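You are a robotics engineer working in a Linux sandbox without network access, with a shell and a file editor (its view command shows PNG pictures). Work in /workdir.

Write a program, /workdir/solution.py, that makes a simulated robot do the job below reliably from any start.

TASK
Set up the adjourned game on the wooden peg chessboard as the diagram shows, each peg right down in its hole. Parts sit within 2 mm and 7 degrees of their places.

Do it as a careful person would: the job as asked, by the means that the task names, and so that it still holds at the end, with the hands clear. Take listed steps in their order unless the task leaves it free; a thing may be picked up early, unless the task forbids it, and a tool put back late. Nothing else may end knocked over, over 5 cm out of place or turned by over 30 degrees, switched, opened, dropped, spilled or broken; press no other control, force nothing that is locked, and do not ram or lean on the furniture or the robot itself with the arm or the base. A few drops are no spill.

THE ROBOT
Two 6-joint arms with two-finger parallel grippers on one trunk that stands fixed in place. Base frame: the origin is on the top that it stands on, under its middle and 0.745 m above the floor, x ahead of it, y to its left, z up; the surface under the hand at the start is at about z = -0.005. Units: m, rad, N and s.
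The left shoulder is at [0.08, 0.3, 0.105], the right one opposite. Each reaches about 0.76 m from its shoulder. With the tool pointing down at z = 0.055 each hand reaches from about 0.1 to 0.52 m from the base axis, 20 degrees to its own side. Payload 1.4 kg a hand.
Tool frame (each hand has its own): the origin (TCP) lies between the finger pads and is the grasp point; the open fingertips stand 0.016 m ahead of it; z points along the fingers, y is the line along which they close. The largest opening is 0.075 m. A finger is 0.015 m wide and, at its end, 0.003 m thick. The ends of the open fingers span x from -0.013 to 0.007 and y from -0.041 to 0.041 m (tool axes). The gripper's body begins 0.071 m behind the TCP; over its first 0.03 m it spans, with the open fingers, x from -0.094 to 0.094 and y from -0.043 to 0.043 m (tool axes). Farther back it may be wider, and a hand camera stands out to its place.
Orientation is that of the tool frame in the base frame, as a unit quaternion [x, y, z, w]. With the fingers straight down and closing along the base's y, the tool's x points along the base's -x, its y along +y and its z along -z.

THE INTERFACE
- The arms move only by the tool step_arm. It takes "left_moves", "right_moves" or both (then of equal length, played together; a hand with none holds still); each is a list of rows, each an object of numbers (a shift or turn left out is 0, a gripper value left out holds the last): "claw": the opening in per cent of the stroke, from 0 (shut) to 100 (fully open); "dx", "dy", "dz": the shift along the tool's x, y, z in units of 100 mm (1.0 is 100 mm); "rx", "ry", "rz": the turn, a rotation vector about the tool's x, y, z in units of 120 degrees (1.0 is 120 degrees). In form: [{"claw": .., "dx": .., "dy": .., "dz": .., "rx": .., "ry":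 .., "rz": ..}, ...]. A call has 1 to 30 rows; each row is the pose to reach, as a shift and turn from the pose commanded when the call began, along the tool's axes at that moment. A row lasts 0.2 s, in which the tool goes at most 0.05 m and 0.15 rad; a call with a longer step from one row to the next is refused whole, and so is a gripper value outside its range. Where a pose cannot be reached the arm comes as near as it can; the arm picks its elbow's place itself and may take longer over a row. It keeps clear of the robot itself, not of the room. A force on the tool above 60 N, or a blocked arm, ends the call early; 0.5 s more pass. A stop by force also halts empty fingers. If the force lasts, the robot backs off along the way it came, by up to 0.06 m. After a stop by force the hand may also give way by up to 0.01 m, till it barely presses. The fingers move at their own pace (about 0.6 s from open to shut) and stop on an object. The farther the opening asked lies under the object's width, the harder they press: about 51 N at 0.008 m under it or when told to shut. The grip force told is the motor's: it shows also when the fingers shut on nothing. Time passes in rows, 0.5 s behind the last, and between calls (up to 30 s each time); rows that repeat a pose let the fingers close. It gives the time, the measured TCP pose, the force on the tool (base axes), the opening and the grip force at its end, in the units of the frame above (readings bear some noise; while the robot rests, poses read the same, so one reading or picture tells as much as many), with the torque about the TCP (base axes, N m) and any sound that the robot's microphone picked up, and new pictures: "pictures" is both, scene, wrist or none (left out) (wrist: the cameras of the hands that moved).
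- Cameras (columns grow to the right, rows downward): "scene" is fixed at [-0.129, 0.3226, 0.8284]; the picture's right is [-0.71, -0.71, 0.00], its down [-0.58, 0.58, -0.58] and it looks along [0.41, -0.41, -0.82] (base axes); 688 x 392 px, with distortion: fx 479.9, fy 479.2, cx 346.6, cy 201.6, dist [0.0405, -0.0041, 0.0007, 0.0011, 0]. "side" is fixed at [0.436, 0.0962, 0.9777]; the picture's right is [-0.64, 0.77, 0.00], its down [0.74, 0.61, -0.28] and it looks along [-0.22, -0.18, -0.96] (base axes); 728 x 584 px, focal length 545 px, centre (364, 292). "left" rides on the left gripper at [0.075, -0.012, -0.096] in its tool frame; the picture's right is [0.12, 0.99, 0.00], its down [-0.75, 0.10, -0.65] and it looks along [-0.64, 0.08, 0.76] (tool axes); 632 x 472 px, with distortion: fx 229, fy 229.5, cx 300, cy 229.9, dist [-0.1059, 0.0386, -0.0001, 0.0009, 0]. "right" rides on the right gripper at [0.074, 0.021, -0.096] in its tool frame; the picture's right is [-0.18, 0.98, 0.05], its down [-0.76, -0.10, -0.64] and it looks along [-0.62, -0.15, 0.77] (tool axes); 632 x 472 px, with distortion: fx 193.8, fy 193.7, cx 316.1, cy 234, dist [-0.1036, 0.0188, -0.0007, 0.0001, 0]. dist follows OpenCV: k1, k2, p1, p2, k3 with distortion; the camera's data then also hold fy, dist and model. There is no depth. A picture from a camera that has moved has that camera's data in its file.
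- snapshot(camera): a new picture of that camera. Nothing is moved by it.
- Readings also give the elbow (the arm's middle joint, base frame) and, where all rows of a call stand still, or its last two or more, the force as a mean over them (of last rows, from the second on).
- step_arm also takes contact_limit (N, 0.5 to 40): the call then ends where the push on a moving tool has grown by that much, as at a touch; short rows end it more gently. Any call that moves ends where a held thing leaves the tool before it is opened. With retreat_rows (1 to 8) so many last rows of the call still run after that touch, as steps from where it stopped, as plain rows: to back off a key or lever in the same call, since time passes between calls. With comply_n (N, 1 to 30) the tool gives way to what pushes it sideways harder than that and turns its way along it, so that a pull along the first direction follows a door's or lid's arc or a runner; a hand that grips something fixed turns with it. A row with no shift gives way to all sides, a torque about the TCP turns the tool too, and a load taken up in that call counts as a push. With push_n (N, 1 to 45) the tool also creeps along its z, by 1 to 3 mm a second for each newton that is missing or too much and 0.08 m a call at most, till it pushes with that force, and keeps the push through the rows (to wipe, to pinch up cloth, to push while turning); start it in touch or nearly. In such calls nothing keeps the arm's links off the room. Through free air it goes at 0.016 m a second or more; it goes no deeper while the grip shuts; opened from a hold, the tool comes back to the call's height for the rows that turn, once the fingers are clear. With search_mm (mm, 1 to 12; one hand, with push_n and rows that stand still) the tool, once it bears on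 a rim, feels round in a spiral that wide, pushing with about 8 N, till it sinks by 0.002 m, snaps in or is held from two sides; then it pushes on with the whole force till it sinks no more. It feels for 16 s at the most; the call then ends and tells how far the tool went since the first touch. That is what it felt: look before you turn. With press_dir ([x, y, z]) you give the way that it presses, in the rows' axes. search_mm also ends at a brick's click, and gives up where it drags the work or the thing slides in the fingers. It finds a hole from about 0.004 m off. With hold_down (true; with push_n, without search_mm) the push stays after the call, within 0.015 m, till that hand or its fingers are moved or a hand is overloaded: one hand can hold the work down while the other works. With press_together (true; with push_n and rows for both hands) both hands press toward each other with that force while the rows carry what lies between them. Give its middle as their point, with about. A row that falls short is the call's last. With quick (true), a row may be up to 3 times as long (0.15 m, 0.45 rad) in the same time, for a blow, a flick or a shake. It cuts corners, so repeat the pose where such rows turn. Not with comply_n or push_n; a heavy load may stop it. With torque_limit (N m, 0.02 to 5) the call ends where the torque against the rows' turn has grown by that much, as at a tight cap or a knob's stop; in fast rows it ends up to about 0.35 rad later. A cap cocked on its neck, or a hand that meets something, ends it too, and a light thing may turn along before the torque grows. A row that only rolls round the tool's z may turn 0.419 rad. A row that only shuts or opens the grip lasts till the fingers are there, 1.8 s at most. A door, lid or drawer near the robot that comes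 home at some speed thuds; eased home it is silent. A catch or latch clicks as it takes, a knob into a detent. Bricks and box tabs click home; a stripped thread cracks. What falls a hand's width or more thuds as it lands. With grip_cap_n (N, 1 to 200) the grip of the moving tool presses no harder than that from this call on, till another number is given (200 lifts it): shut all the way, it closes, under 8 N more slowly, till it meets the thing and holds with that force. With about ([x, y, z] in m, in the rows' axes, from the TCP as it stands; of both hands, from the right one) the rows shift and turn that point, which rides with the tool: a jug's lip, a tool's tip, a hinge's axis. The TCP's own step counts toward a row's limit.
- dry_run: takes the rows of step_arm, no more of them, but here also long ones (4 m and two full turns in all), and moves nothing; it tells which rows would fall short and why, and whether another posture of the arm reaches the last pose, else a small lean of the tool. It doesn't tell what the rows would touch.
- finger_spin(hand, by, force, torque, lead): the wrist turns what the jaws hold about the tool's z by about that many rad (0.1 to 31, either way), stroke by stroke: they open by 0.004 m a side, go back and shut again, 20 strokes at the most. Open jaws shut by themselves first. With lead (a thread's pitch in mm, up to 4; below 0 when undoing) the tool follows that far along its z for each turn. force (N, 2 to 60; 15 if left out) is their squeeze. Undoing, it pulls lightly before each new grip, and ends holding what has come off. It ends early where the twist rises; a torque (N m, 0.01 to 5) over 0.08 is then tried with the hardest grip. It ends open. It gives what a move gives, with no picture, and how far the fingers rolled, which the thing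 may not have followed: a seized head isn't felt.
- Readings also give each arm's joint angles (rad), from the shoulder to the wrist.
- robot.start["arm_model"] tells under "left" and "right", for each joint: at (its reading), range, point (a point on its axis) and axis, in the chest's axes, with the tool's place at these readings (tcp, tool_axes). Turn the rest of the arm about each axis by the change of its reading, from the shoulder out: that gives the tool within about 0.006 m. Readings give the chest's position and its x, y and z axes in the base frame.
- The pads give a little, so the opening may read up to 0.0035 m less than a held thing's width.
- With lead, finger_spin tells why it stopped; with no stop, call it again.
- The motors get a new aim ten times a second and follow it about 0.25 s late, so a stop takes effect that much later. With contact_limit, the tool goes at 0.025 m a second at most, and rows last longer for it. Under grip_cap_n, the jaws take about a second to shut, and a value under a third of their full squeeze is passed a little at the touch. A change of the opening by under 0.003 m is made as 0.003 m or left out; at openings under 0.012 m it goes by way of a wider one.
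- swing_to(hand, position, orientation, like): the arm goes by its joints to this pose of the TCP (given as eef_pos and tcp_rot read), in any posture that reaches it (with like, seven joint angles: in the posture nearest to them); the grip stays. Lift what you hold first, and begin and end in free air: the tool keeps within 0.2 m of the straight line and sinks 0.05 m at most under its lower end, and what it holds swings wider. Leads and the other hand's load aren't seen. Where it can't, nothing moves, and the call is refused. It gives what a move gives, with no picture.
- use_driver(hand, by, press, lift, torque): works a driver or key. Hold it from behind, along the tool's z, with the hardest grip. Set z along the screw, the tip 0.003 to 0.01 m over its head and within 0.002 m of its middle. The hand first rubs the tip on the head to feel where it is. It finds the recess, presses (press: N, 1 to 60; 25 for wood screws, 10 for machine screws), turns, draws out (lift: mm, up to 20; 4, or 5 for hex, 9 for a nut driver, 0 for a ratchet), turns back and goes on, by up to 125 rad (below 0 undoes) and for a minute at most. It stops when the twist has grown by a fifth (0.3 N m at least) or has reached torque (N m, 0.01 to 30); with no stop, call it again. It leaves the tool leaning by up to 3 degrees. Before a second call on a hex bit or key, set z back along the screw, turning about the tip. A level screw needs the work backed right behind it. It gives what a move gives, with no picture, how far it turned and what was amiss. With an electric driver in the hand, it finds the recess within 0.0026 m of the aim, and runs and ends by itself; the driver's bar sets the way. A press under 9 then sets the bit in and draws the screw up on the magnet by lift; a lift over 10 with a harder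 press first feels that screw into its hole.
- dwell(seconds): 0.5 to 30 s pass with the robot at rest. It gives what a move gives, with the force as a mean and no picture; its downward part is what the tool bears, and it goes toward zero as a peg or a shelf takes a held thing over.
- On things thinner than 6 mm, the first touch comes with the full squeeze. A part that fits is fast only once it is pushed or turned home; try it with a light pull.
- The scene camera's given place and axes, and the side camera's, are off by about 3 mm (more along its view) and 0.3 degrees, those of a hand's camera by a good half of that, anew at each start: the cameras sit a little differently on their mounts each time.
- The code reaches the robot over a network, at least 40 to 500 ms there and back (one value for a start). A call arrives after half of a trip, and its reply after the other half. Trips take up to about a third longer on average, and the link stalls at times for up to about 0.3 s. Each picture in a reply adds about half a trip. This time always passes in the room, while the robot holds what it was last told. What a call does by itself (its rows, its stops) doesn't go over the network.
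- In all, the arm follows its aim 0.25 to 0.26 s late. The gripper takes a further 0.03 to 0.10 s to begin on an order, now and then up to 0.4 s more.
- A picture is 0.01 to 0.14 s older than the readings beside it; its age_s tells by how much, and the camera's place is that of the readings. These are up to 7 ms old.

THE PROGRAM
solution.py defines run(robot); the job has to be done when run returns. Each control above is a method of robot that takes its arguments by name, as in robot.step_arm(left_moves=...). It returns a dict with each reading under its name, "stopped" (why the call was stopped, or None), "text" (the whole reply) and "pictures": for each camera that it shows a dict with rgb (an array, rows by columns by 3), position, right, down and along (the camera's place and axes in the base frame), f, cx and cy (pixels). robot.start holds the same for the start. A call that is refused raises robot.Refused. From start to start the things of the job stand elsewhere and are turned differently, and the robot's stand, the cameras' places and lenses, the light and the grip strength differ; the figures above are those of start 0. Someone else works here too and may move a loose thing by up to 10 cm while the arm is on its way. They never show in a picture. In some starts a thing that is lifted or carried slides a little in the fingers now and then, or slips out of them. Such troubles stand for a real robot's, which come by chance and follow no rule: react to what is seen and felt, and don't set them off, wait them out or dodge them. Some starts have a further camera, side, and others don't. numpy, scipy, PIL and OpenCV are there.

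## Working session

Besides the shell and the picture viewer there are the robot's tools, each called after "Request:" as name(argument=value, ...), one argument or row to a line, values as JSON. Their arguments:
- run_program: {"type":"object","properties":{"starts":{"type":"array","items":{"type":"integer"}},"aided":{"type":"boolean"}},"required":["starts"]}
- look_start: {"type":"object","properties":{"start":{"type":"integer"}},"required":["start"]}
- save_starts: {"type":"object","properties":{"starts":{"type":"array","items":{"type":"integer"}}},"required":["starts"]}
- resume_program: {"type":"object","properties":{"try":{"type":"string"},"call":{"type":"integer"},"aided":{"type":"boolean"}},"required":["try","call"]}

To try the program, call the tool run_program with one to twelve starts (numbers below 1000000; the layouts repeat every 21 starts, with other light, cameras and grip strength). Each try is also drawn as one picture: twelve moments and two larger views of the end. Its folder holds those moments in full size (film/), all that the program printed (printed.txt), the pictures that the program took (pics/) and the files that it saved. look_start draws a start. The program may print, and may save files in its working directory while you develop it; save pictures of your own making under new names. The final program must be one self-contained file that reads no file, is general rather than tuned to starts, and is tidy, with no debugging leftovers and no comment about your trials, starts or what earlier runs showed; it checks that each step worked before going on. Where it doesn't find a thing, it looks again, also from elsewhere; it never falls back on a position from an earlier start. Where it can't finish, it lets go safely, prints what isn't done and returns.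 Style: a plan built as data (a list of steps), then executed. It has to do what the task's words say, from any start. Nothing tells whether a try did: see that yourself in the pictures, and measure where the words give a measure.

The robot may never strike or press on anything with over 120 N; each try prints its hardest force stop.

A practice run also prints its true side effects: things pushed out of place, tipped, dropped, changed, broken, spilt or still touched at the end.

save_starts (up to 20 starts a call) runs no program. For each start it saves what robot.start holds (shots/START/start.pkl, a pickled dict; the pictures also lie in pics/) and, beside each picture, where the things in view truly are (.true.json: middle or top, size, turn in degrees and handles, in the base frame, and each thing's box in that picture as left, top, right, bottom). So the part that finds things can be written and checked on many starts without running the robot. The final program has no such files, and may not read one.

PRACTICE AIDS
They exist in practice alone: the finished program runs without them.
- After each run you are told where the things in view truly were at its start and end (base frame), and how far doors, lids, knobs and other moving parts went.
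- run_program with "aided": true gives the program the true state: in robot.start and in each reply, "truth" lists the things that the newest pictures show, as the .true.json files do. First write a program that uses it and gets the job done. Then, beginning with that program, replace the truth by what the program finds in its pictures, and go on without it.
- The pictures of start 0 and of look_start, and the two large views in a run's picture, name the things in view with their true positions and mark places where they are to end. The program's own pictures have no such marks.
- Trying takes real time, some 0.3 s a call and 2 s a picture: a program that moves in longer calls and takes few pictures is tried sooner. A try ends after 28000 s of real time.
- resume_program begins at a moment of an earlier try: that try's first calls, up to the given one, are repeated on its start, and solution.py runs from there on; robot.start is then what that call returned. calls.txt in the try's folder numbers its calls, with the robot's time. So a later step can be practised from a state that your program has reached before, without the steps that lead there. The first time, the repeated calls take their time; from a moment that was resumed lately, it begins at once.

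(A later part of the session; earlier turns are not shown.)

```bash
cd /workdir; cat src/10_geometry.py src/20_shapes.py src/30_view.py
```

```text
"""Sets up the position that the diagram shows on the peg chessboard.

Everything is measured with the two hand cameras. The world frame lies close to the base
frame, with z = 0 on the table; the board's checker pattern ties both arms to it.
Lengths are in metres and angles in radians unless a comment says otherwise.
"""
import itertools
from collections import Counter
from collections.abc import Callable
from contextlib import suppress
from copy import copy
from dataclasses import dataclass, replace
from functools import cache, cached_property, partial

import cv2
import numpy as np
from scipy import ndimage
from scipy.optimize import least_squares, linear_sum_assignment
from scipy.spatial import cKDTree
from scipy.spatial.transform import Rotation

MM = 1e-3
DEG = np.pi / 180
X, Y, Z = np.eye(3)
inv = np.linalg.inv


class Failed(Exception):
    """A step did not have the result it should have."""


class OutOfReach(Failed):
    """A step was given up before it touched anything."""


# ---------------------------------------------------------------- geometry

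def length(v):
    return np.sqrt(np.einsum("...i,...i", v, v))


def unit(v):
    return v / (length(v)[..., None] + 1e-12)


def vec(*parts):
    return np.stack(np.broadcast_arrays(*parts), -1).astype(float)


def pose(rotation=np.eye(3), position=np.zeros(3)):
    """Homogeneous transform; leading axes of the arguments give a stack of them."""
    shape = np.broadcast_shapes(np.shape(rotation)[:-2], np.shape(position)[:-1])
    result = np.zeros(shape + (4, 4))
    result[..., :3, :3], result[..., :3, 3], result[..., 3, 3] = rotation, position, 1
    return result


def shift(x=0.0, y=0.0, z=0.0):
    return pose(position=vec(x, y, z))


def turn(axis, angle):
    cross = np.cross(np.eye(3), axis)
    angle = np.asarray(angle, float)[..., None, None]
    return pose(np.eye(3) + np.sin(angle) * cross + (1 - np.cos(angle)) * (cross @ cross))


def nudge(six):
    """Transform from a rotation vector followed by a shift."""
    return pose(cv2.Rodrigues(np.array(six[:3], float))[0], six[3:])


def rotation_vector(frame):
    return Rotation.from_matrix(frame[..., :3, :3]).as_rotvec()


def origin(frame):
    return frame[..., :3, 3]


def apply(frame, points):
    """Points of a frame in its parent; a stack of frames takes a list of points."""
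    offset = origin(frame) if frame.ndim == 2 else origin(frame)[..., None, :]
    return np.asarray(points) @ np.swapaxes(frame[..., :3, :3], -1, -2) + offset


def heading(v):
    return np.arctan2(v[..., 1], v[..., 0])


def grid(xs, ys, z=0.0):
    """Points of a plane, as rows (y) by columns (x) by 3."""
    return vec(np.asarray(xs)[None, :], np.asarray(ys)[:, None], z)


def combinations(*choices):
    """One flat array per list of choices, covering every combination."""
    return [a.ravel() for a in np.meshgrid(*choices, indexing="ij")]


# ---------------------------------------------------------------- arm kinematics

HANDS = ("left", "right")
ARM_BASE = {"left": np.array([0.06, 0.3, 0.0]), "right": np.array([0.06, -0.3, 0.0])}
SHOULDER = (0.02, 0.105)            # outward and upward from the arm's base
UPPER_ARM = 0.264
FOREARM = np.hypot(0.245, 0.06)
FOREARM_BEND = np.arctan2(0.06, 0.245)
WRIST_LINK = 0.074
WRIST_CENTRE = np.array([-0.044, 0.0, -0.1663])     # in the tool frame
DOWN = np.diag([-1.0, 1.0, -1.0, 1.0])
# Joints: swivel, shoulder, elbow, wrist pitch, wrist side tilt, roll.
JOINT_MIN = np.array([-2.2, -1.5, 0.45, -1.53, -1.45, -2.04])
JOINT_MAX = np.array([2.2, 2.0, 3.0, 1.53, 1.45, 2.04])
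DEAD_BAND = np.array([5, 15, 9, 13, 10, 8]) * 1e-3    # how far friction lets a joint trail


def forward(q):
    """Tool pose, and the places of shoulder, elbow and both wrist joints, from the arm's base."""
    swivel, shoulder, elbow, pitch, side, roll = np.moveaxis(np.asarray(q, float), -1, 0)
    pitch = shoulder + elbow + pitch
    out, up = SHOULDER
    joints = []
    for link, angle in ((0.0, shoulder), (UPPER_ARM, shoulder),
                        (FOREARM, shoulder + elbow - FOREARM_BEND), (WRIST_LINK, pitch)):
        out, up = out + link * np.sin(angle), up + link * np.cos(angle)
        joints.append(vec(out * np.cos(swivel), out * np.sin(swivel), up))
    tool = turn(Z, swivel) @ turn(Y, pitch - np.pi) @ turn(X, side) @ turn(Z, roll) @ DOWN
    tool[..., :3, 3] = joints[-1] - tool[..., :3, :3] @ WRIST_CENTRE
    return tool, np.stack(joints, -2)


def inverse(tool):
    """Joint angles for a tool pose given from the arm's base; see joint_margin for validity."""
    wrist = origin(tool) + tool[..., :3, :3] @ WRIST_CENTRE
    swivel = heading(wrist)
    m = turn(Z, -swivel) @ tool @ DOWN
    pitch = np.arctan2(m[..., 0, 2], m[..., 2, 2])
    side = -np.arcsin(np.clip(m[..., 1, 2], -1, 1))
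    roll = np.arctan2(m[..., 1, 0], m[..., 1, 1])
    out = length(wrist[..., :2]) + WRIST_LINK * np.sin(pitch) - SHOULDER[0]
    up = wrist[..., 2] + WRIST_LINK * np.cos(pitch) - SHOULDER[1]
    cosine = (out ** 2 + up ** 2 - UPPER_ARM ** 2 - FOREARM ** 2) / (2 * UPPER_ARM * FOREARM)
    bend = np.arccos(np.clip(cosine, -1, 1))
    shoulder = np.arctan2(out, up) - np.arctan2(FOREARM * np.sin(bend),
                                                UPPER_ARM + FOREARM * np.cos(bend))
    elbow = bend + FOREARM_BEND
    return vec(swivel, shoulder, elbow, pitch + np.pi - shoulder - elbow, side, roll)


def joint_margin(q):
    """Angle left to the nearest joint limit; below zero the pose is out of reach."""
    return np.minimum(q - JOINT_MIN, JOINT_MAX - q).min(-1)


# ---------------------------------------------------------------- shapes

SQUARE = 0.026
BOARD_SIZE = np.array([0.236, 0.236, 0.022])
RACK_SIZE = np.array([0.156, 0.08, 0.014])
FOAM_SIZE = np.array([0.132, 0.096, 0.014])
CARD_SQUARE = 0.0324
CARD_LEAN = 60 * DEG
PEG = 0.009
COLOURS = ("cream", "red")

# Turned outlines as (height over the peg's tip, radius) in mm.
FOOT = [(0, 1.3), (4, 2.75), (8.9, 2.75), (9, 9.7), (11.6, 10), (13.6, 8.3), (15.2, 8.5),
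        (17.2, 6.7)]
PROFILES = {kind: np.array(FOOT + upper) * MM for kind, upper in {
    "pawn": [(20, 4.9), (25.9, 3.7), (26, 6.1), (27.5, 6.1), (28.3, 3.3), (30.2, 4.9),
             (33.3, 5.7), (36.2, 4.9), (38.2, 2.9), (39, 0.5)],
    "rook": [(32.5, 5.8), (34, 7.4), (45, 7.4)],
    "knight": [(19, 6.7)],
    "bishop": [(20, 5.4), (31.7, 3.9), (32, 6.8), (33.5, 6.8), (34, 3.7), (37, 5.4), (41, 6.15),
               (45, 4.6), (49.3, 1.4), (50.4, 1.8), (52, 0.5)],
    "queen": [(20.5, 5.5), (37.2, 4.1), (37.5, 7), (39, 7), (39.5, 4.2), (44, 5), (51, 6.9),
              (52.5, 6.7), (53.8, 1.4), (55.5, 1.7), (57, 0.5)],
    "king": [(20.5, 5.7), (39.7, 4.3), (40, 7), (41.5, 7), (42, 4.5), (46, 5.2), (53, 6.7),
             (54.1, 6), (55.3, 1.8), (60, 2.4), (64, 1.4)]}.items()}
# The knight's head: convex (forward, height) outlines in mm of a slab 9 mm thick.
HORSE = [[(-6.1, 19), (-7.5, 29.1), (-7.2, 32.5), (1.6, 30.8), (5.9, 23), (6, 19)],
         [(-7.5, 29.1), (-6.9, 36.5), (-3.8, 42), (2.3, 46.4), (3.1, 43.5), (1.6, 30.8)],
         [(0, 33.8), (3.1, 43.5), (9.9, 35.4), (9.7, 34.2), (7.3, 33)]]
KINDS = tuple(PROFILES)
HEIGHT = {kind: PROFILES[kind][-1, 0] for kind in KINDS} | {"knight": 0.047}


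def convex_parts(kind):
    """Point sets whose convex hulls together make up a piece."""
    angles = np.linspace(0, 2 * np.pi, 24, endpoint=False)
    rings = [vec(r * np.cos(angles), r * np.sin(angles), h) for h, r in PROFILES[kind]]
    parts = [np.vstack(pair) for pair in zip(rings, rings[1:])]
    if kind == "knight":
        parts += [np.array([(x, y, z) for x, z in part for y in (-4.5, 4.5)]) * MM for part in HORSE]
    return parts


PARTS = {kind: convex_parts(kind) for kind in KINDS}


@dataclass(eq=False)
class Piece:
    """A chessman. Its frame has the origin at the peg's tip, z up its axis, x to a knight's nose."""
    colour: str
    kind: str
    frame: np.ndarray
    score: float = 0.0

    def __str__(self):
        return f"{self.colour} {self.kind}"

    @property
    def axis(self):
        return self.frame[:3, 2]

    @property
    def middle(self):
        return self.at(HEIGHT[self.kind] / 2)

    @property
    def upright(self):
        return self.axis[2] > np.cos(25 * DEG)

    def at(self, height):
        return origin(self.frame) + np.multiply.outer(height, self.axis)

    def moved(self, transform):
        return replace(self, frame=transform @ self.frame)

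    def spheres(self):
        heights = np.linspace(0.002, HEIGHT[self.kind] - 0.005, 7)
        return self.at(heights), np.interp(heights, [0.002, 0.008, 0.014, 0.02],
                                           [0.003, 0.01, 0.01, 0.007])

    def distance(self, points):
        x, y, z = np.moveaxis(apply(inv(self.frame), points), -1, 0)
        radial, top = np.hypot(x, y), HEIGHT[self.kind]
        head = np.hypot(np.maximum(abs(x - 0.0012) - 0.004, 0), y) - 0.0055 \
            if self.kind == "knight" else radial - 0.007
        parts = ((radial - 0.003, 0.0, PEG), (radial - 0.01, PEG, 0.015), (head, 0.015, top))
        return np.min([rounded_max(out, np.maximum(low - z, z - high))
                       for out, low, high in parts], 0)


def rounded_max(*gaps):
    """Signed distance to a solid from the distances beyond its perpendicular faces."""
    return np.sqrt(sum(np.maximum(g, 0) ** 2 for g in gaps)) + np.minimum(np.max(gaps, 0), 0)


@dataclass
class Box:
    """A block whose frame lies in the middle of its top face."""
    frame: np.ndarray
    size: np.ndarray

    def distance(self, points):
        half = np.asarray(self.size) / 2
        beyond = abs(apply(inv(self.frame), points) + Z * half) - half
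        return rounded_max(*np.moveaxis(beyond, -1, 0))

    def entry(self, eye, points):
        """At which share of the way from the eye to each point the box is hit; else infinity."""
        half = np.asarray(self.size) / 2
        start, way = apply(inv(self.frame), eye) + Z * half, (points - eye) @ self.frame[:3, :3] + 1e-12
        middle, depth = -start / way, half / abs(way)
        enter, leave = (middle - depth).max(-1), (middle + depth).min(-1)
        return np.where((0 < enter) & (enter < leave), enter, np.inf)


@dataclass
class Rod:
    start: np.ndarray
    end: np.ndarray
    radius: float

    def distance(self, points):
        span, offset = self.end - self.start, points - self.start
        along = np.clip((offset * span).sum(-1) / (span * span).sum(-1), 0, 1)
        return length(offset - along[..., None] * span) - self.radius


# A finger's section along the tool's z: (z, back edge x, thickness). Its front is flat.
FINGER = np.array([(-55, -94, 26), (-45, -80, 21.5), (-38, -65, 18.5), (-22, -45, 11.7),
                   (-11, -33.7, 7), (16, -6, 2.7)]) * MM
FINGER_FRONT = 0.007
FINGER_TIP = 0.016
STROKE = 0.075
# Spheres (x, y, z, radius) round the gripper's body, its motor and the camera's bracket.
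HAND_BODY = np.array([(x, y, -74, 19) for x in (-8, -32, -56, -79) for y in (-30, 0, 30)]
                     + [(-44, 0, -z, 34) for z in (105, 135, 166)]
                     + [(x, 0, -100, 10) for x in (10, 30, 50)]) * MM


def finger_points(opening, levels, spacing):
    """Points on both faces of the finger on the tool's +y side."""
    points = []
    for z in levels:
        back, thickness = (np.interp(z, FINGER[:, 0], FINGER[:, k]) for k in (1, 2))
        count = 2 + int((FINGER_FRONT - back) / (spacing + 0.2 * (FINGER_TIP - z)))
        points += [(x, opening / 2 + y, z) for x in np.linspace(back, FINGER_FRONT, count)
                   for y in (0, thickness)]
    return np.array(points)


# ---------------------------------------------------------------- pictures

class Lens:
    """A hand camera's optics."""

    def __init__(self, picture):
        self.focal = np.array([picture["f"], picture.get("fy", picture["f"])], float)
        self.centre = np.array([picture["cx"], picture["cy"]], float)
        self.distortion = np.array(picture.get("dist", np.zeros(5)), float)
        self.shape = np.shape(picture["rgb"])[:2]
        self.matrix = np.array([[self.focal[0], 0, self.centre[0]],
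                                [0, self.focal[1], self.centre[1]], [0, 0, 1]])
        self.widest = 3.0       # the largest slope of a ray for which the distortion model holds
        slopes = np.linspace(0, self.widest, 100)
        growing = np.diff(self.pixels(vec(slopes, 0, 1))[:, 0]) > 0.2 * slopes[1] * self.focal[0]
        self.widest = slopes[np.argmin(np.append(growing, False))]
        self.coarse_rays = self.rays(grid(range(0, self.shape[1], 2), range(0, self.shape[0], 2))[..., :2])

    def pixels(self, points):
        depth = np.maximum(points[..., 2], length(points[..., :2]) / self.widest + 1e-9)
        x, y = points[..., 0] / depth, points[..., 1] / depth
        k1, k2, p1, p2, k3 = self.distortion
        r2 = x * x + y * y
        gain = 1 + r2 * (k1 + r2 * (k2 + r2 * k3)) + 2 * (p1 * y + p2 * x)
        return np.stack([x * gain + p2 * r2, y * gain + p1 * r2], -1) * self.focal + self.centre

    def rays(self, pixels):
        """Points at depth 1 that show at these pixels."""
        flat = cv2.undistortPointsIter(np.asarray(pixels, float).reshape(-1, 1, 2), self.matrix,
                                       self.distortion, None, None, (3, 40, 1e-4))[:, 0]
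        return vec(flat[:, 0], flat[:, 1], 1)

    def shows(self, points, free):
        """Whether points of the camera's frame fall on the free part of the picture."""
        ahead = length(points[..., :2]) < self.widest * points[..., 2]
        return ahead & (sample(free, self.pixels(points)) > 0.99)


def sample(image, pixels):
    """The image's values at pixel positions of any array shape."""
    flat = np.asarray(pixels, np.float32).reshape(-1, 2)
    padded = np.pad(flat, ((0, 256 - len(flat) % 256), (0, 0))).reshape(-1, 256, 2)
    values = cv2.remap(image, padded, None, cv2.INTER_LINEAR)
    channels = image.shape[2:]
    return values.reshape(-1, *channels)[:len(flat)].reshape(pixels.shape[:-1] + channels)


def blur(image, sigma):
    return cv2.GaussianBlur(np.asarray(image, np.float32), (0, 0), sigma)


def fill_hull(image, pixels, value=1):
    corners = np.round(np.clip(pixels, -5000, 5000) * 16).astype(np.int32)
    cv2.fillConvexPoly(image, cv2.convexHull(corners), value, shift=4)


class View:
    """A picture from a hand camera together with the arm's posture."""

    def __init__(self, arm, picture):
        self.arm, self.lens = arm, arm.lens
        self.rgb = np.asarray(picture["rgb"], np.uint8)
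        self.q = inverse(inv(arm.stand) @ camera_pose(picture) @ inv(arm.given_mount))
        self.lead, self.opening = arm.aim - self.q, arm.opening
        self.board_in_camera = None
        self.refresh()

    def refresh(self):
        """Takes over the arm's latest calibration."""
        self.tool = self.arm.tool_at(self.q, self.lead)
        self.pose = self.tool @ self.arm.mount
        self.free = self.arm.free_picture(self.opening)

    def sample(self, image, points):
        """The image's values at world points, and whether each point is in the picture."""
        local = apply(inv(self.pose), points)
        return sample(image, self.lens.pixels(local)), self.lens.shows(local, self.free)

    def shows(self, points):
        return self.lens.shows(apply(inv(self.pose), points), self.free)

    def tied_to(self, board):
        """This view with its pose taken from the board, which is the more exact near the board."""
        if self.board_in_camera is None or board_shift(self.pose @ self.board_in_camera, board) > 0.01:
            return self
        tied = copy(self)
        tied.pose, tied.smooth, tied.marks = board @ inv(self.board_in_camera), self.smooth, self.marks
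        return tied

    def range_to(self, frame):
        return length(origin(frame) - origin(self.pose))

    def shows_moved(self, known, board):
        """Whether the board as seen lies farther from its known pose than this view may err."""
        return board_shift(known, levelled_board(board)) > 0.004 + 0.01 * self.range_to(board)

    @cached_property
    def smooth(self):
        return blur(self.rgb, 0.6)

    @cached_property
    def marks(self):
        return mark_pieces(self, self.arm.scene)

    def grey(self):
        return self.rgb[..., :2].mean(-1, dtype=np.float32)


def camera_pose(picture):
    axes = np.array([picture["right"], picture["down"], picture["along"]]).T
    return pose(Rotation.from_matrix(axes).as_matrix(), picture["position"])


# ---------------------------------------------------------------- checker patterns

def best_checker(view, planes, square, reach, head_start=0):
    """The best place for an 8 by 8 pattern that lies square in one of the planes.

    A plane's own origin is ahead by head_start, where a square that matches counts about 7.
    """
    step = square / 5
    span = np.arange(-reach // step, reach // step + 1) * step
    wave = np.sin(np.pi * np.arange(-20, 21) / 5).astype(np.float32)
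    flat = np.full(41, 0.35, np.float32)
    image, best = np.log(blur(view.grey(), 0.8) + 10), (-np.inf, None)
    for plane in planes:
        values, seen = view.sample(image, apply(plane, grid(span, span)))
        contrast = values - blur(values * seen, 3.5) / (blur(seen, 3.5) + 1e-6)
        score = -cv2.sepFilter2D(np.tanh(contrast / 0.08) * seen, -1, wave, wave) \
            - cv2.sepFilter2D(seen.astype(np.float32), -1, flat, flat)
        score[np.ix_(span == 0, span == 0)] += head_start
        row, column = np.unravel_index(score.argmax(), score.shape)
        if score[row, column] > best[0]:
            best = score[row, column], plane @ shift(span[column], span[row])
    return best[1]


def peak_offset(before, middle, after):
    return (after - before) / (2 * (2 * middle - before - after) + 1e-9)


def fit_corners(view, frame, square, least=12):
    """Refines a pattern's pose on its inner corners; None if too few of them are found."""
    step, half = square / 36, 9
    edge = np.tanh(np.arange(-half, half + 1) / 1.5).astype(np.float32)
    corners = grid(np.arange(-3, 4), np.arange(-3, 4)).reshape(-1, 3)
    local, image = inv(view.pose) @ frame, view.grey()
    for reach, threshold in ((14, 0.75), (6, 0.8), (3, 0.88)):
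        span = np.arange(-half - reach, half + reach + 1) * step
        visible = corners[view.lens.shows(apply(local, corners * square), view.free)]
        places, found = [], []
        for corner in visible:
            patch = sample(image, view.lens.pixels(apply(local, corner * square + grid(span, span))))
            sign = 1 if corner.sum() % 2 else -1
            match = cv2.matchTemplate(patch, sign * np.outer(edge, edge), cv2.TM_CCOEFF_NORMED)
            y, x = np.unravel_index(match.argmax(), match.shape)
            if match[y, x] > threshold and 0 < min(x, y) and max(x, y) < 2 * reach:
                offset = vec(x + peak_offset(*match[y, x - 1:x + 2]) - reach,
                             y + peak_offset(*match[y - 1:y + 2, x]) - reach, 0)
                places.append(corner * square)
                found.append(corner * square + offset * step)
        if len(places) < (least if reach == 3 else 6):
            return None
        pixels = view.lens.pixels(apply(local, found))
        fit = least_squares(
            lambda six: (view.lens.pixels(apply(local @ nudge(six), places)) - pixels).ravel(),
            np.zeros(6), loss="soft_l1", f_scale=0.3, x_scale=[1, 1, 1, 0.1, 0.1, 0.1], max_nfev=30)
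        local = local @ nudge(fit.x)
    spread = np.linalg.eigvalsh(np.cov(np.array(places)[:, :2].T))[0] ** 0.5
    return view.pose @ local if np.median(abs(fit.fun)) < 0.3 and spread > 0.6 * square else None


def find_checker(view, planes, square):
    """Pose of an 8 by 8 pattern (x along the ranks, a1 dark) near one of the planes, or None."""
    frame = fit_corners(view, best_checker(view, planes, square, 0.45), square)
    if frame is None:
        return None
    frame = best_checker(view, [frame, frame @ turn(Z, np.pi / 2)], square, 0.3)
    return fit_corners(view, frame, square, least=20)


def sight_board(view, known, trusted):
    """The board's pose as the view shows it, or None.

    A trusted pose gives way only to one of which the view shows where the squares end.
    """
    def in_full_view(board):
        span = np.linspace(-3.5, 3.5, 8) * SQUARE
        steep = view.pose[2, 3] - board[2, 3] > 0.6 * view.range_to(board)
        return steep and view.shows(apply(board, grid(span, span))).mean() > 0.9

    board = fit_corners(view, known, SQUARE) if trusted else None
    if board is not None and not view.shows_moved(known, board):
        rival = best_checker(view, [board], SQUARE, 0.25, head_start=25)
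        if not (view.shows_moved(known, rival) and in_full_view(rival)):
            return board
    yaw, height = combinations(np.arange(0, 90, 4) * DEG, [0.022] if trusted else [0.005, 0.03])
    middle = (0.33, 0.0) if known is None else origin(known)[:2]
    board = find_checker(view, shift(*middle, height) @ turn(Z, yaw), SQUARE)
    if board is None or board[2, 2] < np.cos(12 * DEG) or trusted and not in_full_view(board):
        return None
    return board @ turn(Z, np.pi * (known is not None and board[:3, 0] @ known[:3, 0] < 0))


def levelled_board(frame):
    return shift(*origin(frame)[:2], BOARD_SIZE[2]) @ turn(Z, heading(frame[:3, 0]))


def board_shift(before, after):
    """How far the squares of the board lie apart between two poses, at most."""
    corners = grid([-0.1, 0.1], [-0.1, 0.1])
    return length(apply(before, corners) - apply(after, corners)).max()
```

```bash
cd /workdir; cat src/35_reading.py src/40_table.py src/45_pieces.py
```

```text
# ---------------------------------------------------------------- the diagram and the labels

def mirrored(half):
    return half + [(-x, y) for x, y in reversed(half)]


# The diagram's symbols, in per cent of a square from the middle of its lower edge.
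SYMBOLS = {
    "pawn": mirrored([(25, 6), (26, 11), (12, 28), (11, 35), (15, 40), (12, 45), (15, 53),
                      (13, 61), (6, 66)]),
    "rook": mirrored([(25, 6), (26, 12), (17, 23), (15, 52), (20, 57), (21, 82), (11, 82),
                      (11, 74), (5, 74), (5, 82)]),
    "knight": [(-26, 6), (-26, 12), (-18, 24), (-21, 48), (-18, 67), (-9, 78), (2, 82), (5, 86),
               (9, 79), (26, 63), (24, 55), (5, 57), (16, 37), (18, 24), (27, 12), (26, 6)],
    "bishop": mirrored([(24, 6), (25, 11), (12, 25), (10, 45), (16, 51), (11, 54), (15, 63),
                        (10, 75), (4, 85), (0, 88)]),
    "queen": mirrored([(21, 6), (22, 11), (12, 22), (9, 47), (15, 53), (10, 58), (14, 71),
                       (22, 81), (10, 77), (9, 83), (3, 77), (0, 85)]),
    "king": mirrored([(21, 6), (21, 11), (12, 23), (9, 51), (15, 56), (11, 61), (14, 79), (4, 82),
                      (4, 85), (8, 89), (0, 96)])}


def flat_picture(sightings, points):
    """Blend of (view, plane) pairs at points of the plane, sharp views first; and its coverage."""
    total, weights = 0.0, 1e-9
    for view, plane in sightings:
        colours, seen = view.sample(view.rgb, apply(plane, points))
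        sight = origin(inv(plane) @ view.pose) - points
        detail = view.lens.focal[0] * MM / length(sight) * unit(sight)[..., 2]
        weight = detail ** 4 * np.clip(2 * blur(seen, 8) - 1, 0, 1) ** 2 * seen
        total, weights = total + colours * weight[..., None], weights + weight
    return (total / weights[..., None]).astype(np.float32), weights > 1e-3


def read_diagram(sightings):
    """The position as {(file, rank): (colour, kind)}, or None if a square is unclear."""
    size = 32
    span = (np.arange(8 * size) + 0.5) / size - 4
    picture, covered = flat_picture(sightings, grid(span, span) * CARD_SQUARE)
    inner = np.s_[2:-2, 4:-4]
    y, x = (a[inner].ravel() / size - 0.5 for a in np.mgrid[:size, :size])
    paper = np.column_stack([x ** 0, x, y, x * x, (2 * y) ** 16, (2 * y) ** 17])
    models = []
    for kind, outline in SYMBOLS.items():
        corners = [np.int32(outline) + np.int32([50, 0])]
        layers = [cv2.fillPoly(np.zeros((101, 101)), corners, 1),
                  cv2.polylines(np.zeros((101, 101)), corners, True, 1, 2)]
        layers = [cv2.resize(layer, (size, size), interpolation=cv2.INTER_AREA) for layer in layers]
        models += [(kind, np.column_stack([blur(layer, sigma)[inner].ravel() for layer in layers]
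                                          + [paper])) for sigma in (0.6, 1.0, 1.5)]

    def explain(basis, colours):
        weights = np.linalg.lstsq(basis, colours, rcond=None)[0]
        return np.mean((basis @ weights - colours) ** 2), weights

    position = {}
    for file, rank in itertools.product(range(8), repeat=2):
        cell = np.s_[rank * size:(rank + 1) * size, file * size:(file + 1) * size]
        if not covered[cell][inner].all():
            return None
        colours = picture[cell][inner].reshape(-1, 3)
        colours = colours / np.median(colours, 0)
        blank = explain(paper, colours)[0]
        misfit, kind = min((explain(basis, colours)[0], kind) for kind, basis in models)
        if blank > 0.015 ** 2 and misfit < 0.3 * blank:
            red, green, _ = colours[(abs(x) < 0.08) & (abs(y + 0.2) < 0.15)].mean(0)
            position[file, rank] = ("red" if red > 1.35 * green else "cream", kind)
        elif blank > 0.025 ** 2 and misfit < 0.55 * blank:
            return None
    return position


def label_match(sightings):
    """How much better the board's rim labels read as it is taken to lie than turned half round."""
    span = np.arange(-120, 121) * MM
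    picture, covered = flat_picture(sightings, grid(span, span))
    grey = np.where(covered, picture.mean(-1), 0)
    total = 0.0
    for signs, size in (("ABCDEFGH", (12, 9)), ("12345678", (8, 11))):
        shapes = []
        for sign in signs:
            drawn = cv2.putText(np.zeros((90, 90), np.uint8), sign, (10, 75),
                                cv2.FONT_HERSHEY_SIMPLEX, 2.5, 255, 9)
            left, top, width, height = cv2.boundingRect(drawn)
            shapes.append(blur(cv2.resize(drawn[top:top + height, left:left + width], size,
                                          interpolation=cv2.INTER_AREA), 0.7)[::-1].ravel())
        for (image, weight), rim in itertools.product(((grey, 1), (grey[::-1, ::-1].copy(), -1)),
                                                      (9, 231)):
            places = [(29 + 26 * k, rim) if signs.isalpha() else (rim, 29 + 26 * k) for k in range(8)]
            cells = [cv2.getRectSubPix(image, size, place).ravel() for place in places]
            a, b = (unit(rows - rows.mean(1, keepdims=True)) for rows in map(np.array, (cells, shapes)))
            total += weight * unit((a - a.mean(0)).ravel()) @ unit((b - b.mean(0)).ravel()) / 4
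    return total


# ---------------------------------------------------------------- racks and trays

def edge_map(views, points):
    """Edges that the views agree on in a level plane, as complex numbers of twice their angle."""
    total, weights = 0, 1e-3
    for view in views:
        colours, seen = view.sample(np.log(blur(view.rgb, 0.7) + 10), points)
        down, across = np.gradient(blur(colours, 0.5), axis=(0, 1))
        edges = ((across + 1j * down) ** 2).sum(-1)
        sight = origin(view.pose) - points
        weight = ndimage.binary_erosion(seen) * sight[..., 2] / length(sight) ** 4
        total, weights = total + weight * edges / (abs(edges) + 0.003), weights + weight
    edges = np.dstack([total.real, total.imag]) / weights[..., None]
    return blur(edges, 0.5) - blur(edges, 3)


def rectangle_scores(edges, step, size):
    """How well the four edges of a rectangle show round each cell, and at which yaw."""
    rows, columns = edges.shape[:2]
    border, run = int(length(size) / step / 2) + 1, np.linspace(-0.47, 0.47, 16)
    sides = size * [vec(0.5, run, 0), vec(run, 0.5, 0), vec(-0.5, run, 0), vec(run, -0.5, 0)]
    yaws = np.arange(0, 180) * DEG
    scores = np.ones((len(yaws), rows, columns), np.float32)
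    for yaw, score in zip(yaws, scores):
        along = np.pad(edges @ np.float32([np.cos(2 * yaw), np.sin(2 * yaw)]), border)
        for k, side in enumerate(np.round(apply(turn(Z, yaw), sides) / step).astype(int) + border):
            total = sum(along[y:y + rows, x:x + columns] for x, y, _ in side)
            score *= np.maximum((-1) ** k * total / len(side), 0.01)
    return scores.max(0) ** 0.25, yaws[scores.argmax(0)]


def find_trays(views, points, taken):
    """The racks and the foam tray that lie among the pieces, apart from the solids in taken."""
    points = points + Z * RACK_SIZE[2]
    edges = edge_map(views, points)
    for solid in taken:
        edges[solid.distance(points) < 0.002] = 0
    sought = [(*rectangle_scores(edges, points[0, 1, 0] - points[0, 0, 0], size), size)
              for size in (RACK_SIZE, RACK_SIZE, FOAM_SIZE)]
    trays = []
    while sought:
        room = np.min([solid.distance(points) for solid in taken + trays], 0) > 0.03
        scores, yaws, size = sought.pop(np.argmax([entry[0][room].max() for entry in sought]))
        y, x = np.unravel_index((scores * room).argmax(), room.shape)
        if scores[y, x] > 0.12:
            trays.append(Box(shift(*points[y, x]) @ turn(Z, yaws[y, x]), size))
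    return trays


# ---------------------------------------------------------------- finding pieces

# Weights of log red, green and blue that set a piece off from wood.
TONE = {"cream": (-2, 2.5, 0.5), "red": (1, -1, 0)}
# What a step in hue, to lighter and to darker counts toward a piece's edge.
EDGE_WEIGHTS = {"cream": ((-20, 17, 3), 7, 4.5), "red": ((9.4, -9.4, 0), 2.3, 3.3)}
# How far a fit may turn a piece about, and shift it along, its own axes.
LOOSE = (0.5, 0.5, 2, 0.01, 0.01, 0.01)
STANDING = (0.01, 0.01, 2, 0.01, 0.01, 0.001)
SEATED = (0.05, 0.05, 2, 0.01, 0.01, 0.005)
LEVEL = (0.01, 0.01, 0.02, 0.01, 0.01, 0.0005)      # in upright axes through its middle
PINCHED = (0.1, 0.02, 0.01, 0.003, 0.001, 0.001)    # in the tool's axes
SLIDING = (0.03, 0.2, 0.03, 0.005, 0.001, 0.005)    # likewise
PIVOTING = (0.05, 0.05, 0.01, 0.0003, 0.0003, 0.0003)   # likewise
SURE, LIKELY = 0.35, 0.26       # scores of a piece that needs no closer look, and that passes one
QUICK = vec(3, 2.5, 2, 1) * MM
THOROUGH = vec(3, 2.5, 2, 1.5, 1, 0.8, 0.5) * MM


def surface_classes(view, scene):
    """For every second pixel: 0 unusable, 1 table, 2 dark wood, 3 foam, 4 light square."""
    rows, columns = view.free[::2, ::2].shape
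    eye = origin(view.pose)
    ahead = apply(view.pose, view.lens.coarse_rays)
    classes, nearest = np.ones(len(ahead), np.uint8), np.full(len(ahead), np.inf)
    for block in scene.blocks():
        share = block.entry(eye, ahead)
        classes[share < nearest] = 3 if block.size is FOAM_SIZE else 2
        nearest = np.minimum(nearest, share)
    on_board = apply(inv(scene.board), eye + (ahead - eye) * np.minimum(nearest, 9)[:, None]) / SQUARE
    classes[(abs(on_board) < 4).all(1) & (np.floor(on_board[:, :2]).sum(1) % 2 == 1)] = 4
    above_table = (eye[2] - ahead[:, 2]) * np.minimum(scene.card_box().entry(eye, ahead), 9) < eye[2]
    classes[np.isinf(nearest) & above_table] = 0
    return classes.reshape(rows, columns) * view.free[::2, ::2]


def mark_pieces(view, scene):
    """An image that rates each pixel as cream, as red and as usable at all, from 0 to 1."""
    classes = surface_classes(view, scene)
    colours = np.log(blur(view.rgb, 1.0)[::2, ::2] + 10)
    neutral = (np.indices(classes.shape).sum(0) % 2 * 255).astype(np.uint8)   # leaves a median alone
    marks = []
    for weights in TONE.values():
        tone = colours @ weights
        tone = np.clip(128 + 50 * (tone - np.median(tone[classes > 0])), 0, 255).astype(np.uint8)
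        ground = np.zeros_like(tone)
        for kind in (1, 2, 3, 4):
            own = classes == kind
            median = cv2.medianBlur(np.where(own, tone, neutral), 41 if kind == 1 else 31)
            ground[own] = median[own]
        ground = cv2.dilate(ground, np.ones((3, 3), np.uint8))
        marks.append(np.clip((tone - 1.0 * ground) / 10 - 0.5, 0, 1))
    marks[0] *= colours.max(-1) - colours[..., 0] < 0.25        # neither green nor blue
    return np.dstack(marks + [ndimage.binary_erosion(classes)]).astype(np.float32)


def votes(views, scene, points):
    """For each point, the share of the views that see cream there, and red."""
    total, weights = np.zeros(points.shape[:-1] + (2,)), np.full(points.shape[:-1], 4.0)
    for view in views:
        local = apply(inv(view.pose), points)
        marks = sample(view.marks, view.lens.pixels(local) / 2)
        weight = marks[..., 2] * (local[..., 2] > 0.3 * length(local)) / length(local) ** 2 \
            * scene.in_sight(origin(view.pose), points)
        total += weight[..., None] * marks[..., :2]
        weights += weight
    return total / weights[..., None]


def best_views(views, scene, point, count):
    """The views that show a point from nearest and from the most different sides."""
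    around = point + vec(*combinations([-0.012, 0.012], [-0.012, 0.012], [0, 0.025]))
    sights = np.array([origin(view.pose) - point for view in views]).reshape(-1, 3)
    gain = np.array([(view.shows(around) & scene.in_sight(origin(view.pose), around)).mean() ** 2
                     * view.lens.focal[0] for view in views]) / length(sights)
    gain, chosen = np.where(gain > 300, gain, 0), []
    while len(chosen) < count and gain.any():
        best = gain.argmax()
        chosen.append(views[best])
        gain *= np.clip(0.5 + length(unit(sights) - unit(sights[best])), 0, 1)
        gain[best] = 0
    return chosen


def trace_rod(views, scene, seed, colour):
    """Middle, upward direction and length of the coloured stick that passes by the seed."""
    span = np.arange(-0.06, 0.061, 0.0025)
    cells = np.array([grid(span + seed[0], span + seed[1], z) for z in np.arange(0.003, 0.085, 0.0025)])
    share = votes(views, scene, cells)[..., COLOURS.index(colour)]
    share /= np.clip(share[length(cells - seed) < 0.006].mean() + 0.1, 0.5, 1)
    labels = ndimage.label(share > 0.55, np.ones((3, 3, 3)))[0]
    near = labels[(length(cells - seed) < 0.006) & (labels > 0)]
    if not len(near):
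        return None
    own = labels == np.bincount(near).argmax()
    points, weights = cells[own], share[own] - 0.45
    ends = np.random.default_rng(0).choice(points, (2, 300, 1), p=weights / weights.sum())
    ends[0] = seed + np.clip(ends[0] - seed, -0.004, 0.004)
    apart = length(np.cross(points - ends[0], unit(ends[1] - ends[0] + 1e-6)))
    apart = apart[(np.exp(-(apart / 0.008) ** 4) @ weights).argmax()]
    for _ in range(4):
        inner = weights * np.exp(-(apart / 0.009) ** 4) + 1e-9
        middle = inner @ points / inner.sum()
        axis = np.linalg.eigh((points - middle).T * inner @ (points - middle))[1][:, 2]
        apart = length(np.cross(points - middle, axis))
    along = (points[apart < 0.009] - middle) @ axis
    if len(along) < 50:
        return None
    low, high = np.percentile(along, [1, 99])
    return middle + axis * (low + high) / 2, axis * np.sign(axis[2] + 1e-9), high - low


def outline(piece, view):
    """Points of the piece's frame that lie on its outline in the view, and the outward normals."""
    local = inv(view.pose) @ piece.frame
    corners = apply(local, np.vstack(PARTS[piece.kind]))
    flat = corners[:, :2] / np.maximum(corners[:, 2:], 0.02)
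    zoom = 200 / np.ptp(flat, axis=0).max()
    low = flat.min(0) - 3 / zoom
    canvas = np.zeros((207, 207), np.uint8)
    for part in np.split((flat - low) * zoom, np.cumsum([len(part) for part in PARTS[piece.kind]])[:-1]):
        fill_hull(canvas, part)
    contour = max(cv2.findContours(canvas, cv2.RETR_EXTERNAL, cv2.CHAIN_APPROX_NONE)[0], key=len)[:, 0]
    contour = ndimage.gaussian_filter1d(contour / zoom + low, 2, axis=0, mode="wrap")
    points = vec(*contour.T, 1)
    pixels = view.lens.pixels(points)
    tangents = np.roll(pixels, -1, 0) - np.roll(pixels, 1, 0)
    run = np.cumsum(length(tangents)) / 2
    picks = np.searchsorted(run, np.arange(0, run[-1], 1.5))
    depths = corners[cKDTree(flat).query(contour[picks])[1], 2:]
    return apply(inv(local), points[picks] * depths), unit(tangents[picks] @ [[0, 1], [-1, 0]])


def find_edges(view, colour, pixels, normals, reach):
    """Offset along each normal to the piece's edge, and how distinct that edge is (0 to 1)."""
    steps = np.arange(-np.ceil(3 * reach) - 7, np.ceil(3 * reach) + 8) / 2
    lines = pixels[:, None] + steps[:, None] * normals[:, None]
    levels = ndimage.gaussian_filter1d(np.log(sample(view.smooth, lines) + 200), 1, 0, mode="wrap")
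    drop = ndimage.correlate1d(levels, [1, 1, 0, -1, -1], 1)
    hue, lighter, darker = EDGE_WEIGHTS[colour]
    light = drop @ [0.3, 0.55, 0.15]
    drop = drop @ hue + np.maximum(lighter * light, -darker * light)
    before, middle, after, steps = drop[:, 4:-6], drop[:, 5:-5], drop[:, 6:-4], steps[5:-5]
    marks = sample(view.marks, lines / 2)
    own, usable = marks[..., COLOURS.index(colour)], marks[..., 2]
    strength = np.tanh(np.maximum(middle, 0)) * (middle >= np.maximum(before, after)) \
        * (1 - 0.4 * (usable * (1 - own))[:, 1:-9]) * (1 - 0.7 * (usable * own)[:, 10:])
    best = np.arange(len(pixels)), (strength * np.exp(-0.5 * (steps / reach) ** 2)).argmax(1)
    fraction = np.clip(peak_offset(before[best], middle[best], after[best]), -0.5, 0.5)
    return steps[best[1]] + fraction / 2, strength[best]


def fit_piece(piece, views, scene, spread, reaches=THOROUGH, about=None, slack=0.001):
    """Moves a piece until its outline lies on the edges in the views, and scores it.

    spread is how far it may turn about and shift along its own axes, or those of the frame
    about. reaches is how far edges are sought in each round, slack how far a camera may be off.
    """
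    start = frame = piece.frame if about is None else about
    within, offsets = inv(frame) @ piece.frame, np.zeros((len(views), 2))
    stiffness = np.append(spread, np.full(offsets.size, slack)) ** -2.0
    for reach in reaches:
        moved = inv(start) @ frame
        matrix = np.diag(stiffness)
        pull = -stiffness * np.concatenate([rotation_vector(moved), origin(moved), offsets.ravel()])
        matches = []
        for k, view in enumerate(views):
            points, normals = outline(piece, view)
            points, local = apply(within, points), inv(view.pose) @ frame
            scale = view.lens.focal[0] / length(origin(local))
            pixels, *probes = view.lens.pixels(apply(local, points + np.eye(4)[:, None, 1:] * 1e-5))
            slopes = ((probes - pixels) * normals).sum(-1).T / 1e-5
            slopes = np.hstack([np.cross(points, slopes), slopes, normals * scale])
            pixels += offsets[k] * scale
            sight = origin(view.pose), apply(frame, points)
            seen = (sample(view.free, pixels + normals) > 0) & scene.in_sight(*sight) \
                & ~scene.overlapped(*sight, piece)
            tolerance = np.hypot(reach * scale, 0.8)
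            errors, strength = find_edges(view, piece.colour, pixels, normals, tolerance)
            weights = seen * strength ** 2 / (2 * tolerance ** 2 + 1.5 * errors ** 2)
            own = np.r_[:6, 6 + 2 * k:8 + 2 * k]
            matrix[np.ix_(own, own)] += slopes.T * weights @ slopes
            pull[own] += slopes.T * weights @ errors
            matches.extend((strength * np.exp(-(errors / np.hypot(0.0005 * scale, 0.6)) ** 2))[seen])
        change = 1.3 * np.linalg.solve(matrix, pull)
        frame = frame @ nudge(change[:6])
        offsets += change[6:].reshape(-1, 2)
        piece = replace(piece, frame=frame @ within, score=np.sum(matches) / (len(matches) + 10))
    return piece


def frame_along(axis, position=np.zeros(3)):
    """A frame with this z axis whose x axis is level."""
    tilt = np.arccos(np.clip(axis[2], -1, 1))
    return pose(position=position) @ turn(Z, heading(axis) + np.pi / 2) @ turn(X, tilt)


def first_guesses(scene, kind, seed, middle, axis, extent):
    """Frames in which a piece may make up this stick, each with the freedom its fit is to have."""
    if axis[2] > 0.6 or extent < 0.03:
        foot = middle + axis * (seed[2] - middle[2]) / axis[2] if axis[2] > 0.9 else seed
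        ground = scene.surface(foot)
        yield from ((shift(*foot[:2], z), STANDING) for z in {ground, max(ground - PEG, 0)})
    if 0.25 < axis[2] < 0.97:
        low = min(extent / 2 + 0.004, (middle[2] - 0.002) / axis[2])
        yield frame_along(axis, middle - axis * low), LOOSE
    if axis[2] < 0.8 and abs(HEIGHT[kind] - 0.008 - extent) < 0.02:
        for way in (axis, -axis):
            yield frame_along(way, middle - way * (HEIGHT[kind] / 2 + 0.001)), LOOSE


def lying_guesses(scene, seed):
    """Likewise for a piece of which only the foot stands out, at the seed."""
    foot = shift(*seed[:2], scene.surface(seed) + 0.0095)
    return [(foot @ turn(Z, way * DEG) @ turn(X, 96 * DEG) @ shift(z=-0.012), LOOSE) for way in range(0, 360, 24)]


def identify(views, scene, colour, kinds, seed, thorough):
    """The best fit of each kind of piece to what shows at the seed."""
    def fit(piece, spread, views, reaches):
        piece = fit_piece(piece, views, scene, spread, reaches)
        return replace(piece, score=piece.score * scene.footing(piece))

    def try_out(kind, guesses, roll_step, first_views):
        rolls = np.arange(0, 360, roll_step if kind == "knight" else 360) * DEG
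        tries = [(fit(Piece(colour, kind, frame @ turn(Z, roll)), spread, first_views, QUICK), spread)
                 for frame, spread in guesses for roll in rolls]
        for piece, spread in sorted(tries, key=lambda entry: -entry[0].score)[:1 + len(tries) // 8][:3]:
            piece = fit(piece, spread, views, THOROUGH)
            fits[kind] = max(fits.get(kind, piece), piece, key=lambda piece: piece.score)

    rod, fits = trace_rod(views, scene, seed, colour), {}
    for kind in kinds if rod else ():
        try_out(kind, first_guesses(scene, kind, seed, *rod), 45, views[:5])
    if thorough and views and all(piece.score < SURE for piece in fits.values()):
        for kind in kinds:
            try_out(kind, lying_guesses(scene, seed), 180, views[:3])
    return fits


def find_candidates(views, scene, points, sought, thorough):
    """Whatever looks like one of the sought pieces over these points, each as its fits by kind."""
    ground = points + Z * scene.surface(points)[..., None]
    cells = ground + np.arange(0.008, 0.045, 0.007)[:, None, None, None] * Z
    shares = ndimage.gaussian_filter(votes(views, scene, cells), (0.5, 1, 1, 0))
    shares[1] = np.maximum(shares[1], 1.3 * shares.mean(0))      # a column: a piece that stands
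    cells, shares = cells[:3], shares[:3]
    shares[..., [not any(colour == own for own, _ in sought) for colour in COLOURS]] = 0
    for solid in [*scene.pieces, *POLE, *ARM_STANDS, scene.card_box(), *scene.connectors()]:
        shares[solid.distance(cells) < 0.004] = 0
    candidates, found, sure = [], list(scene.pieces), 0
    for _ in range(30 + 3 * len(sought)):
        if shares.max() < (0.55 if sure >= len(sought) else 0.2):
            break
        *cell, shade = np.unravel_index(shares.argmax(), shares.shape)
        seed, colour = cells[tuple(cell)], COLOURS[shade]
        shares[length(cells - seed) < 0.014, shade] = 0
        near = best_views(views, scene, seed, 8)
        fits = identify(near, scene, colour, {kind for own, kind in sought if own == colour}, seed, thorough)
        best = max(fits.values(), key=lambda piece: piece.score, default=None)
        if best and best.score > 0.17 and all(piece.distance(best.middle) > 0.002 for piece in found):
            shares[best.distance(cells) < 0.009, shade] = 0
            candidates.append(fits)
            found.append(best)
            sure += best.score > 0.3
    return candidates


def assign(candidates, sought):
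    """The pieces that best account for the candidates, each with its lead over another reading."""
    table = np.array([[fits[kind].score if kind in fits and fits[kind].colour == colour else 0
                       for fits in candidates] + [0] * len(sought) for colour, kind in sought])

    def total(scores):
        return scores[linear_sum_assignment(-scores)].sum()

    chosen = []
    for row, column in zip(*linear_sum_assignment(-table)):
        if table[row, column] > 0:
            without = table.copy()
            without[[entry == sought[row] for entry in sought], column] = -1
            lead = (total(table) - total(without)) / table[row, column]
            chosen.append((candidates[column][sought[row][1]], lead))
    return chosen
```

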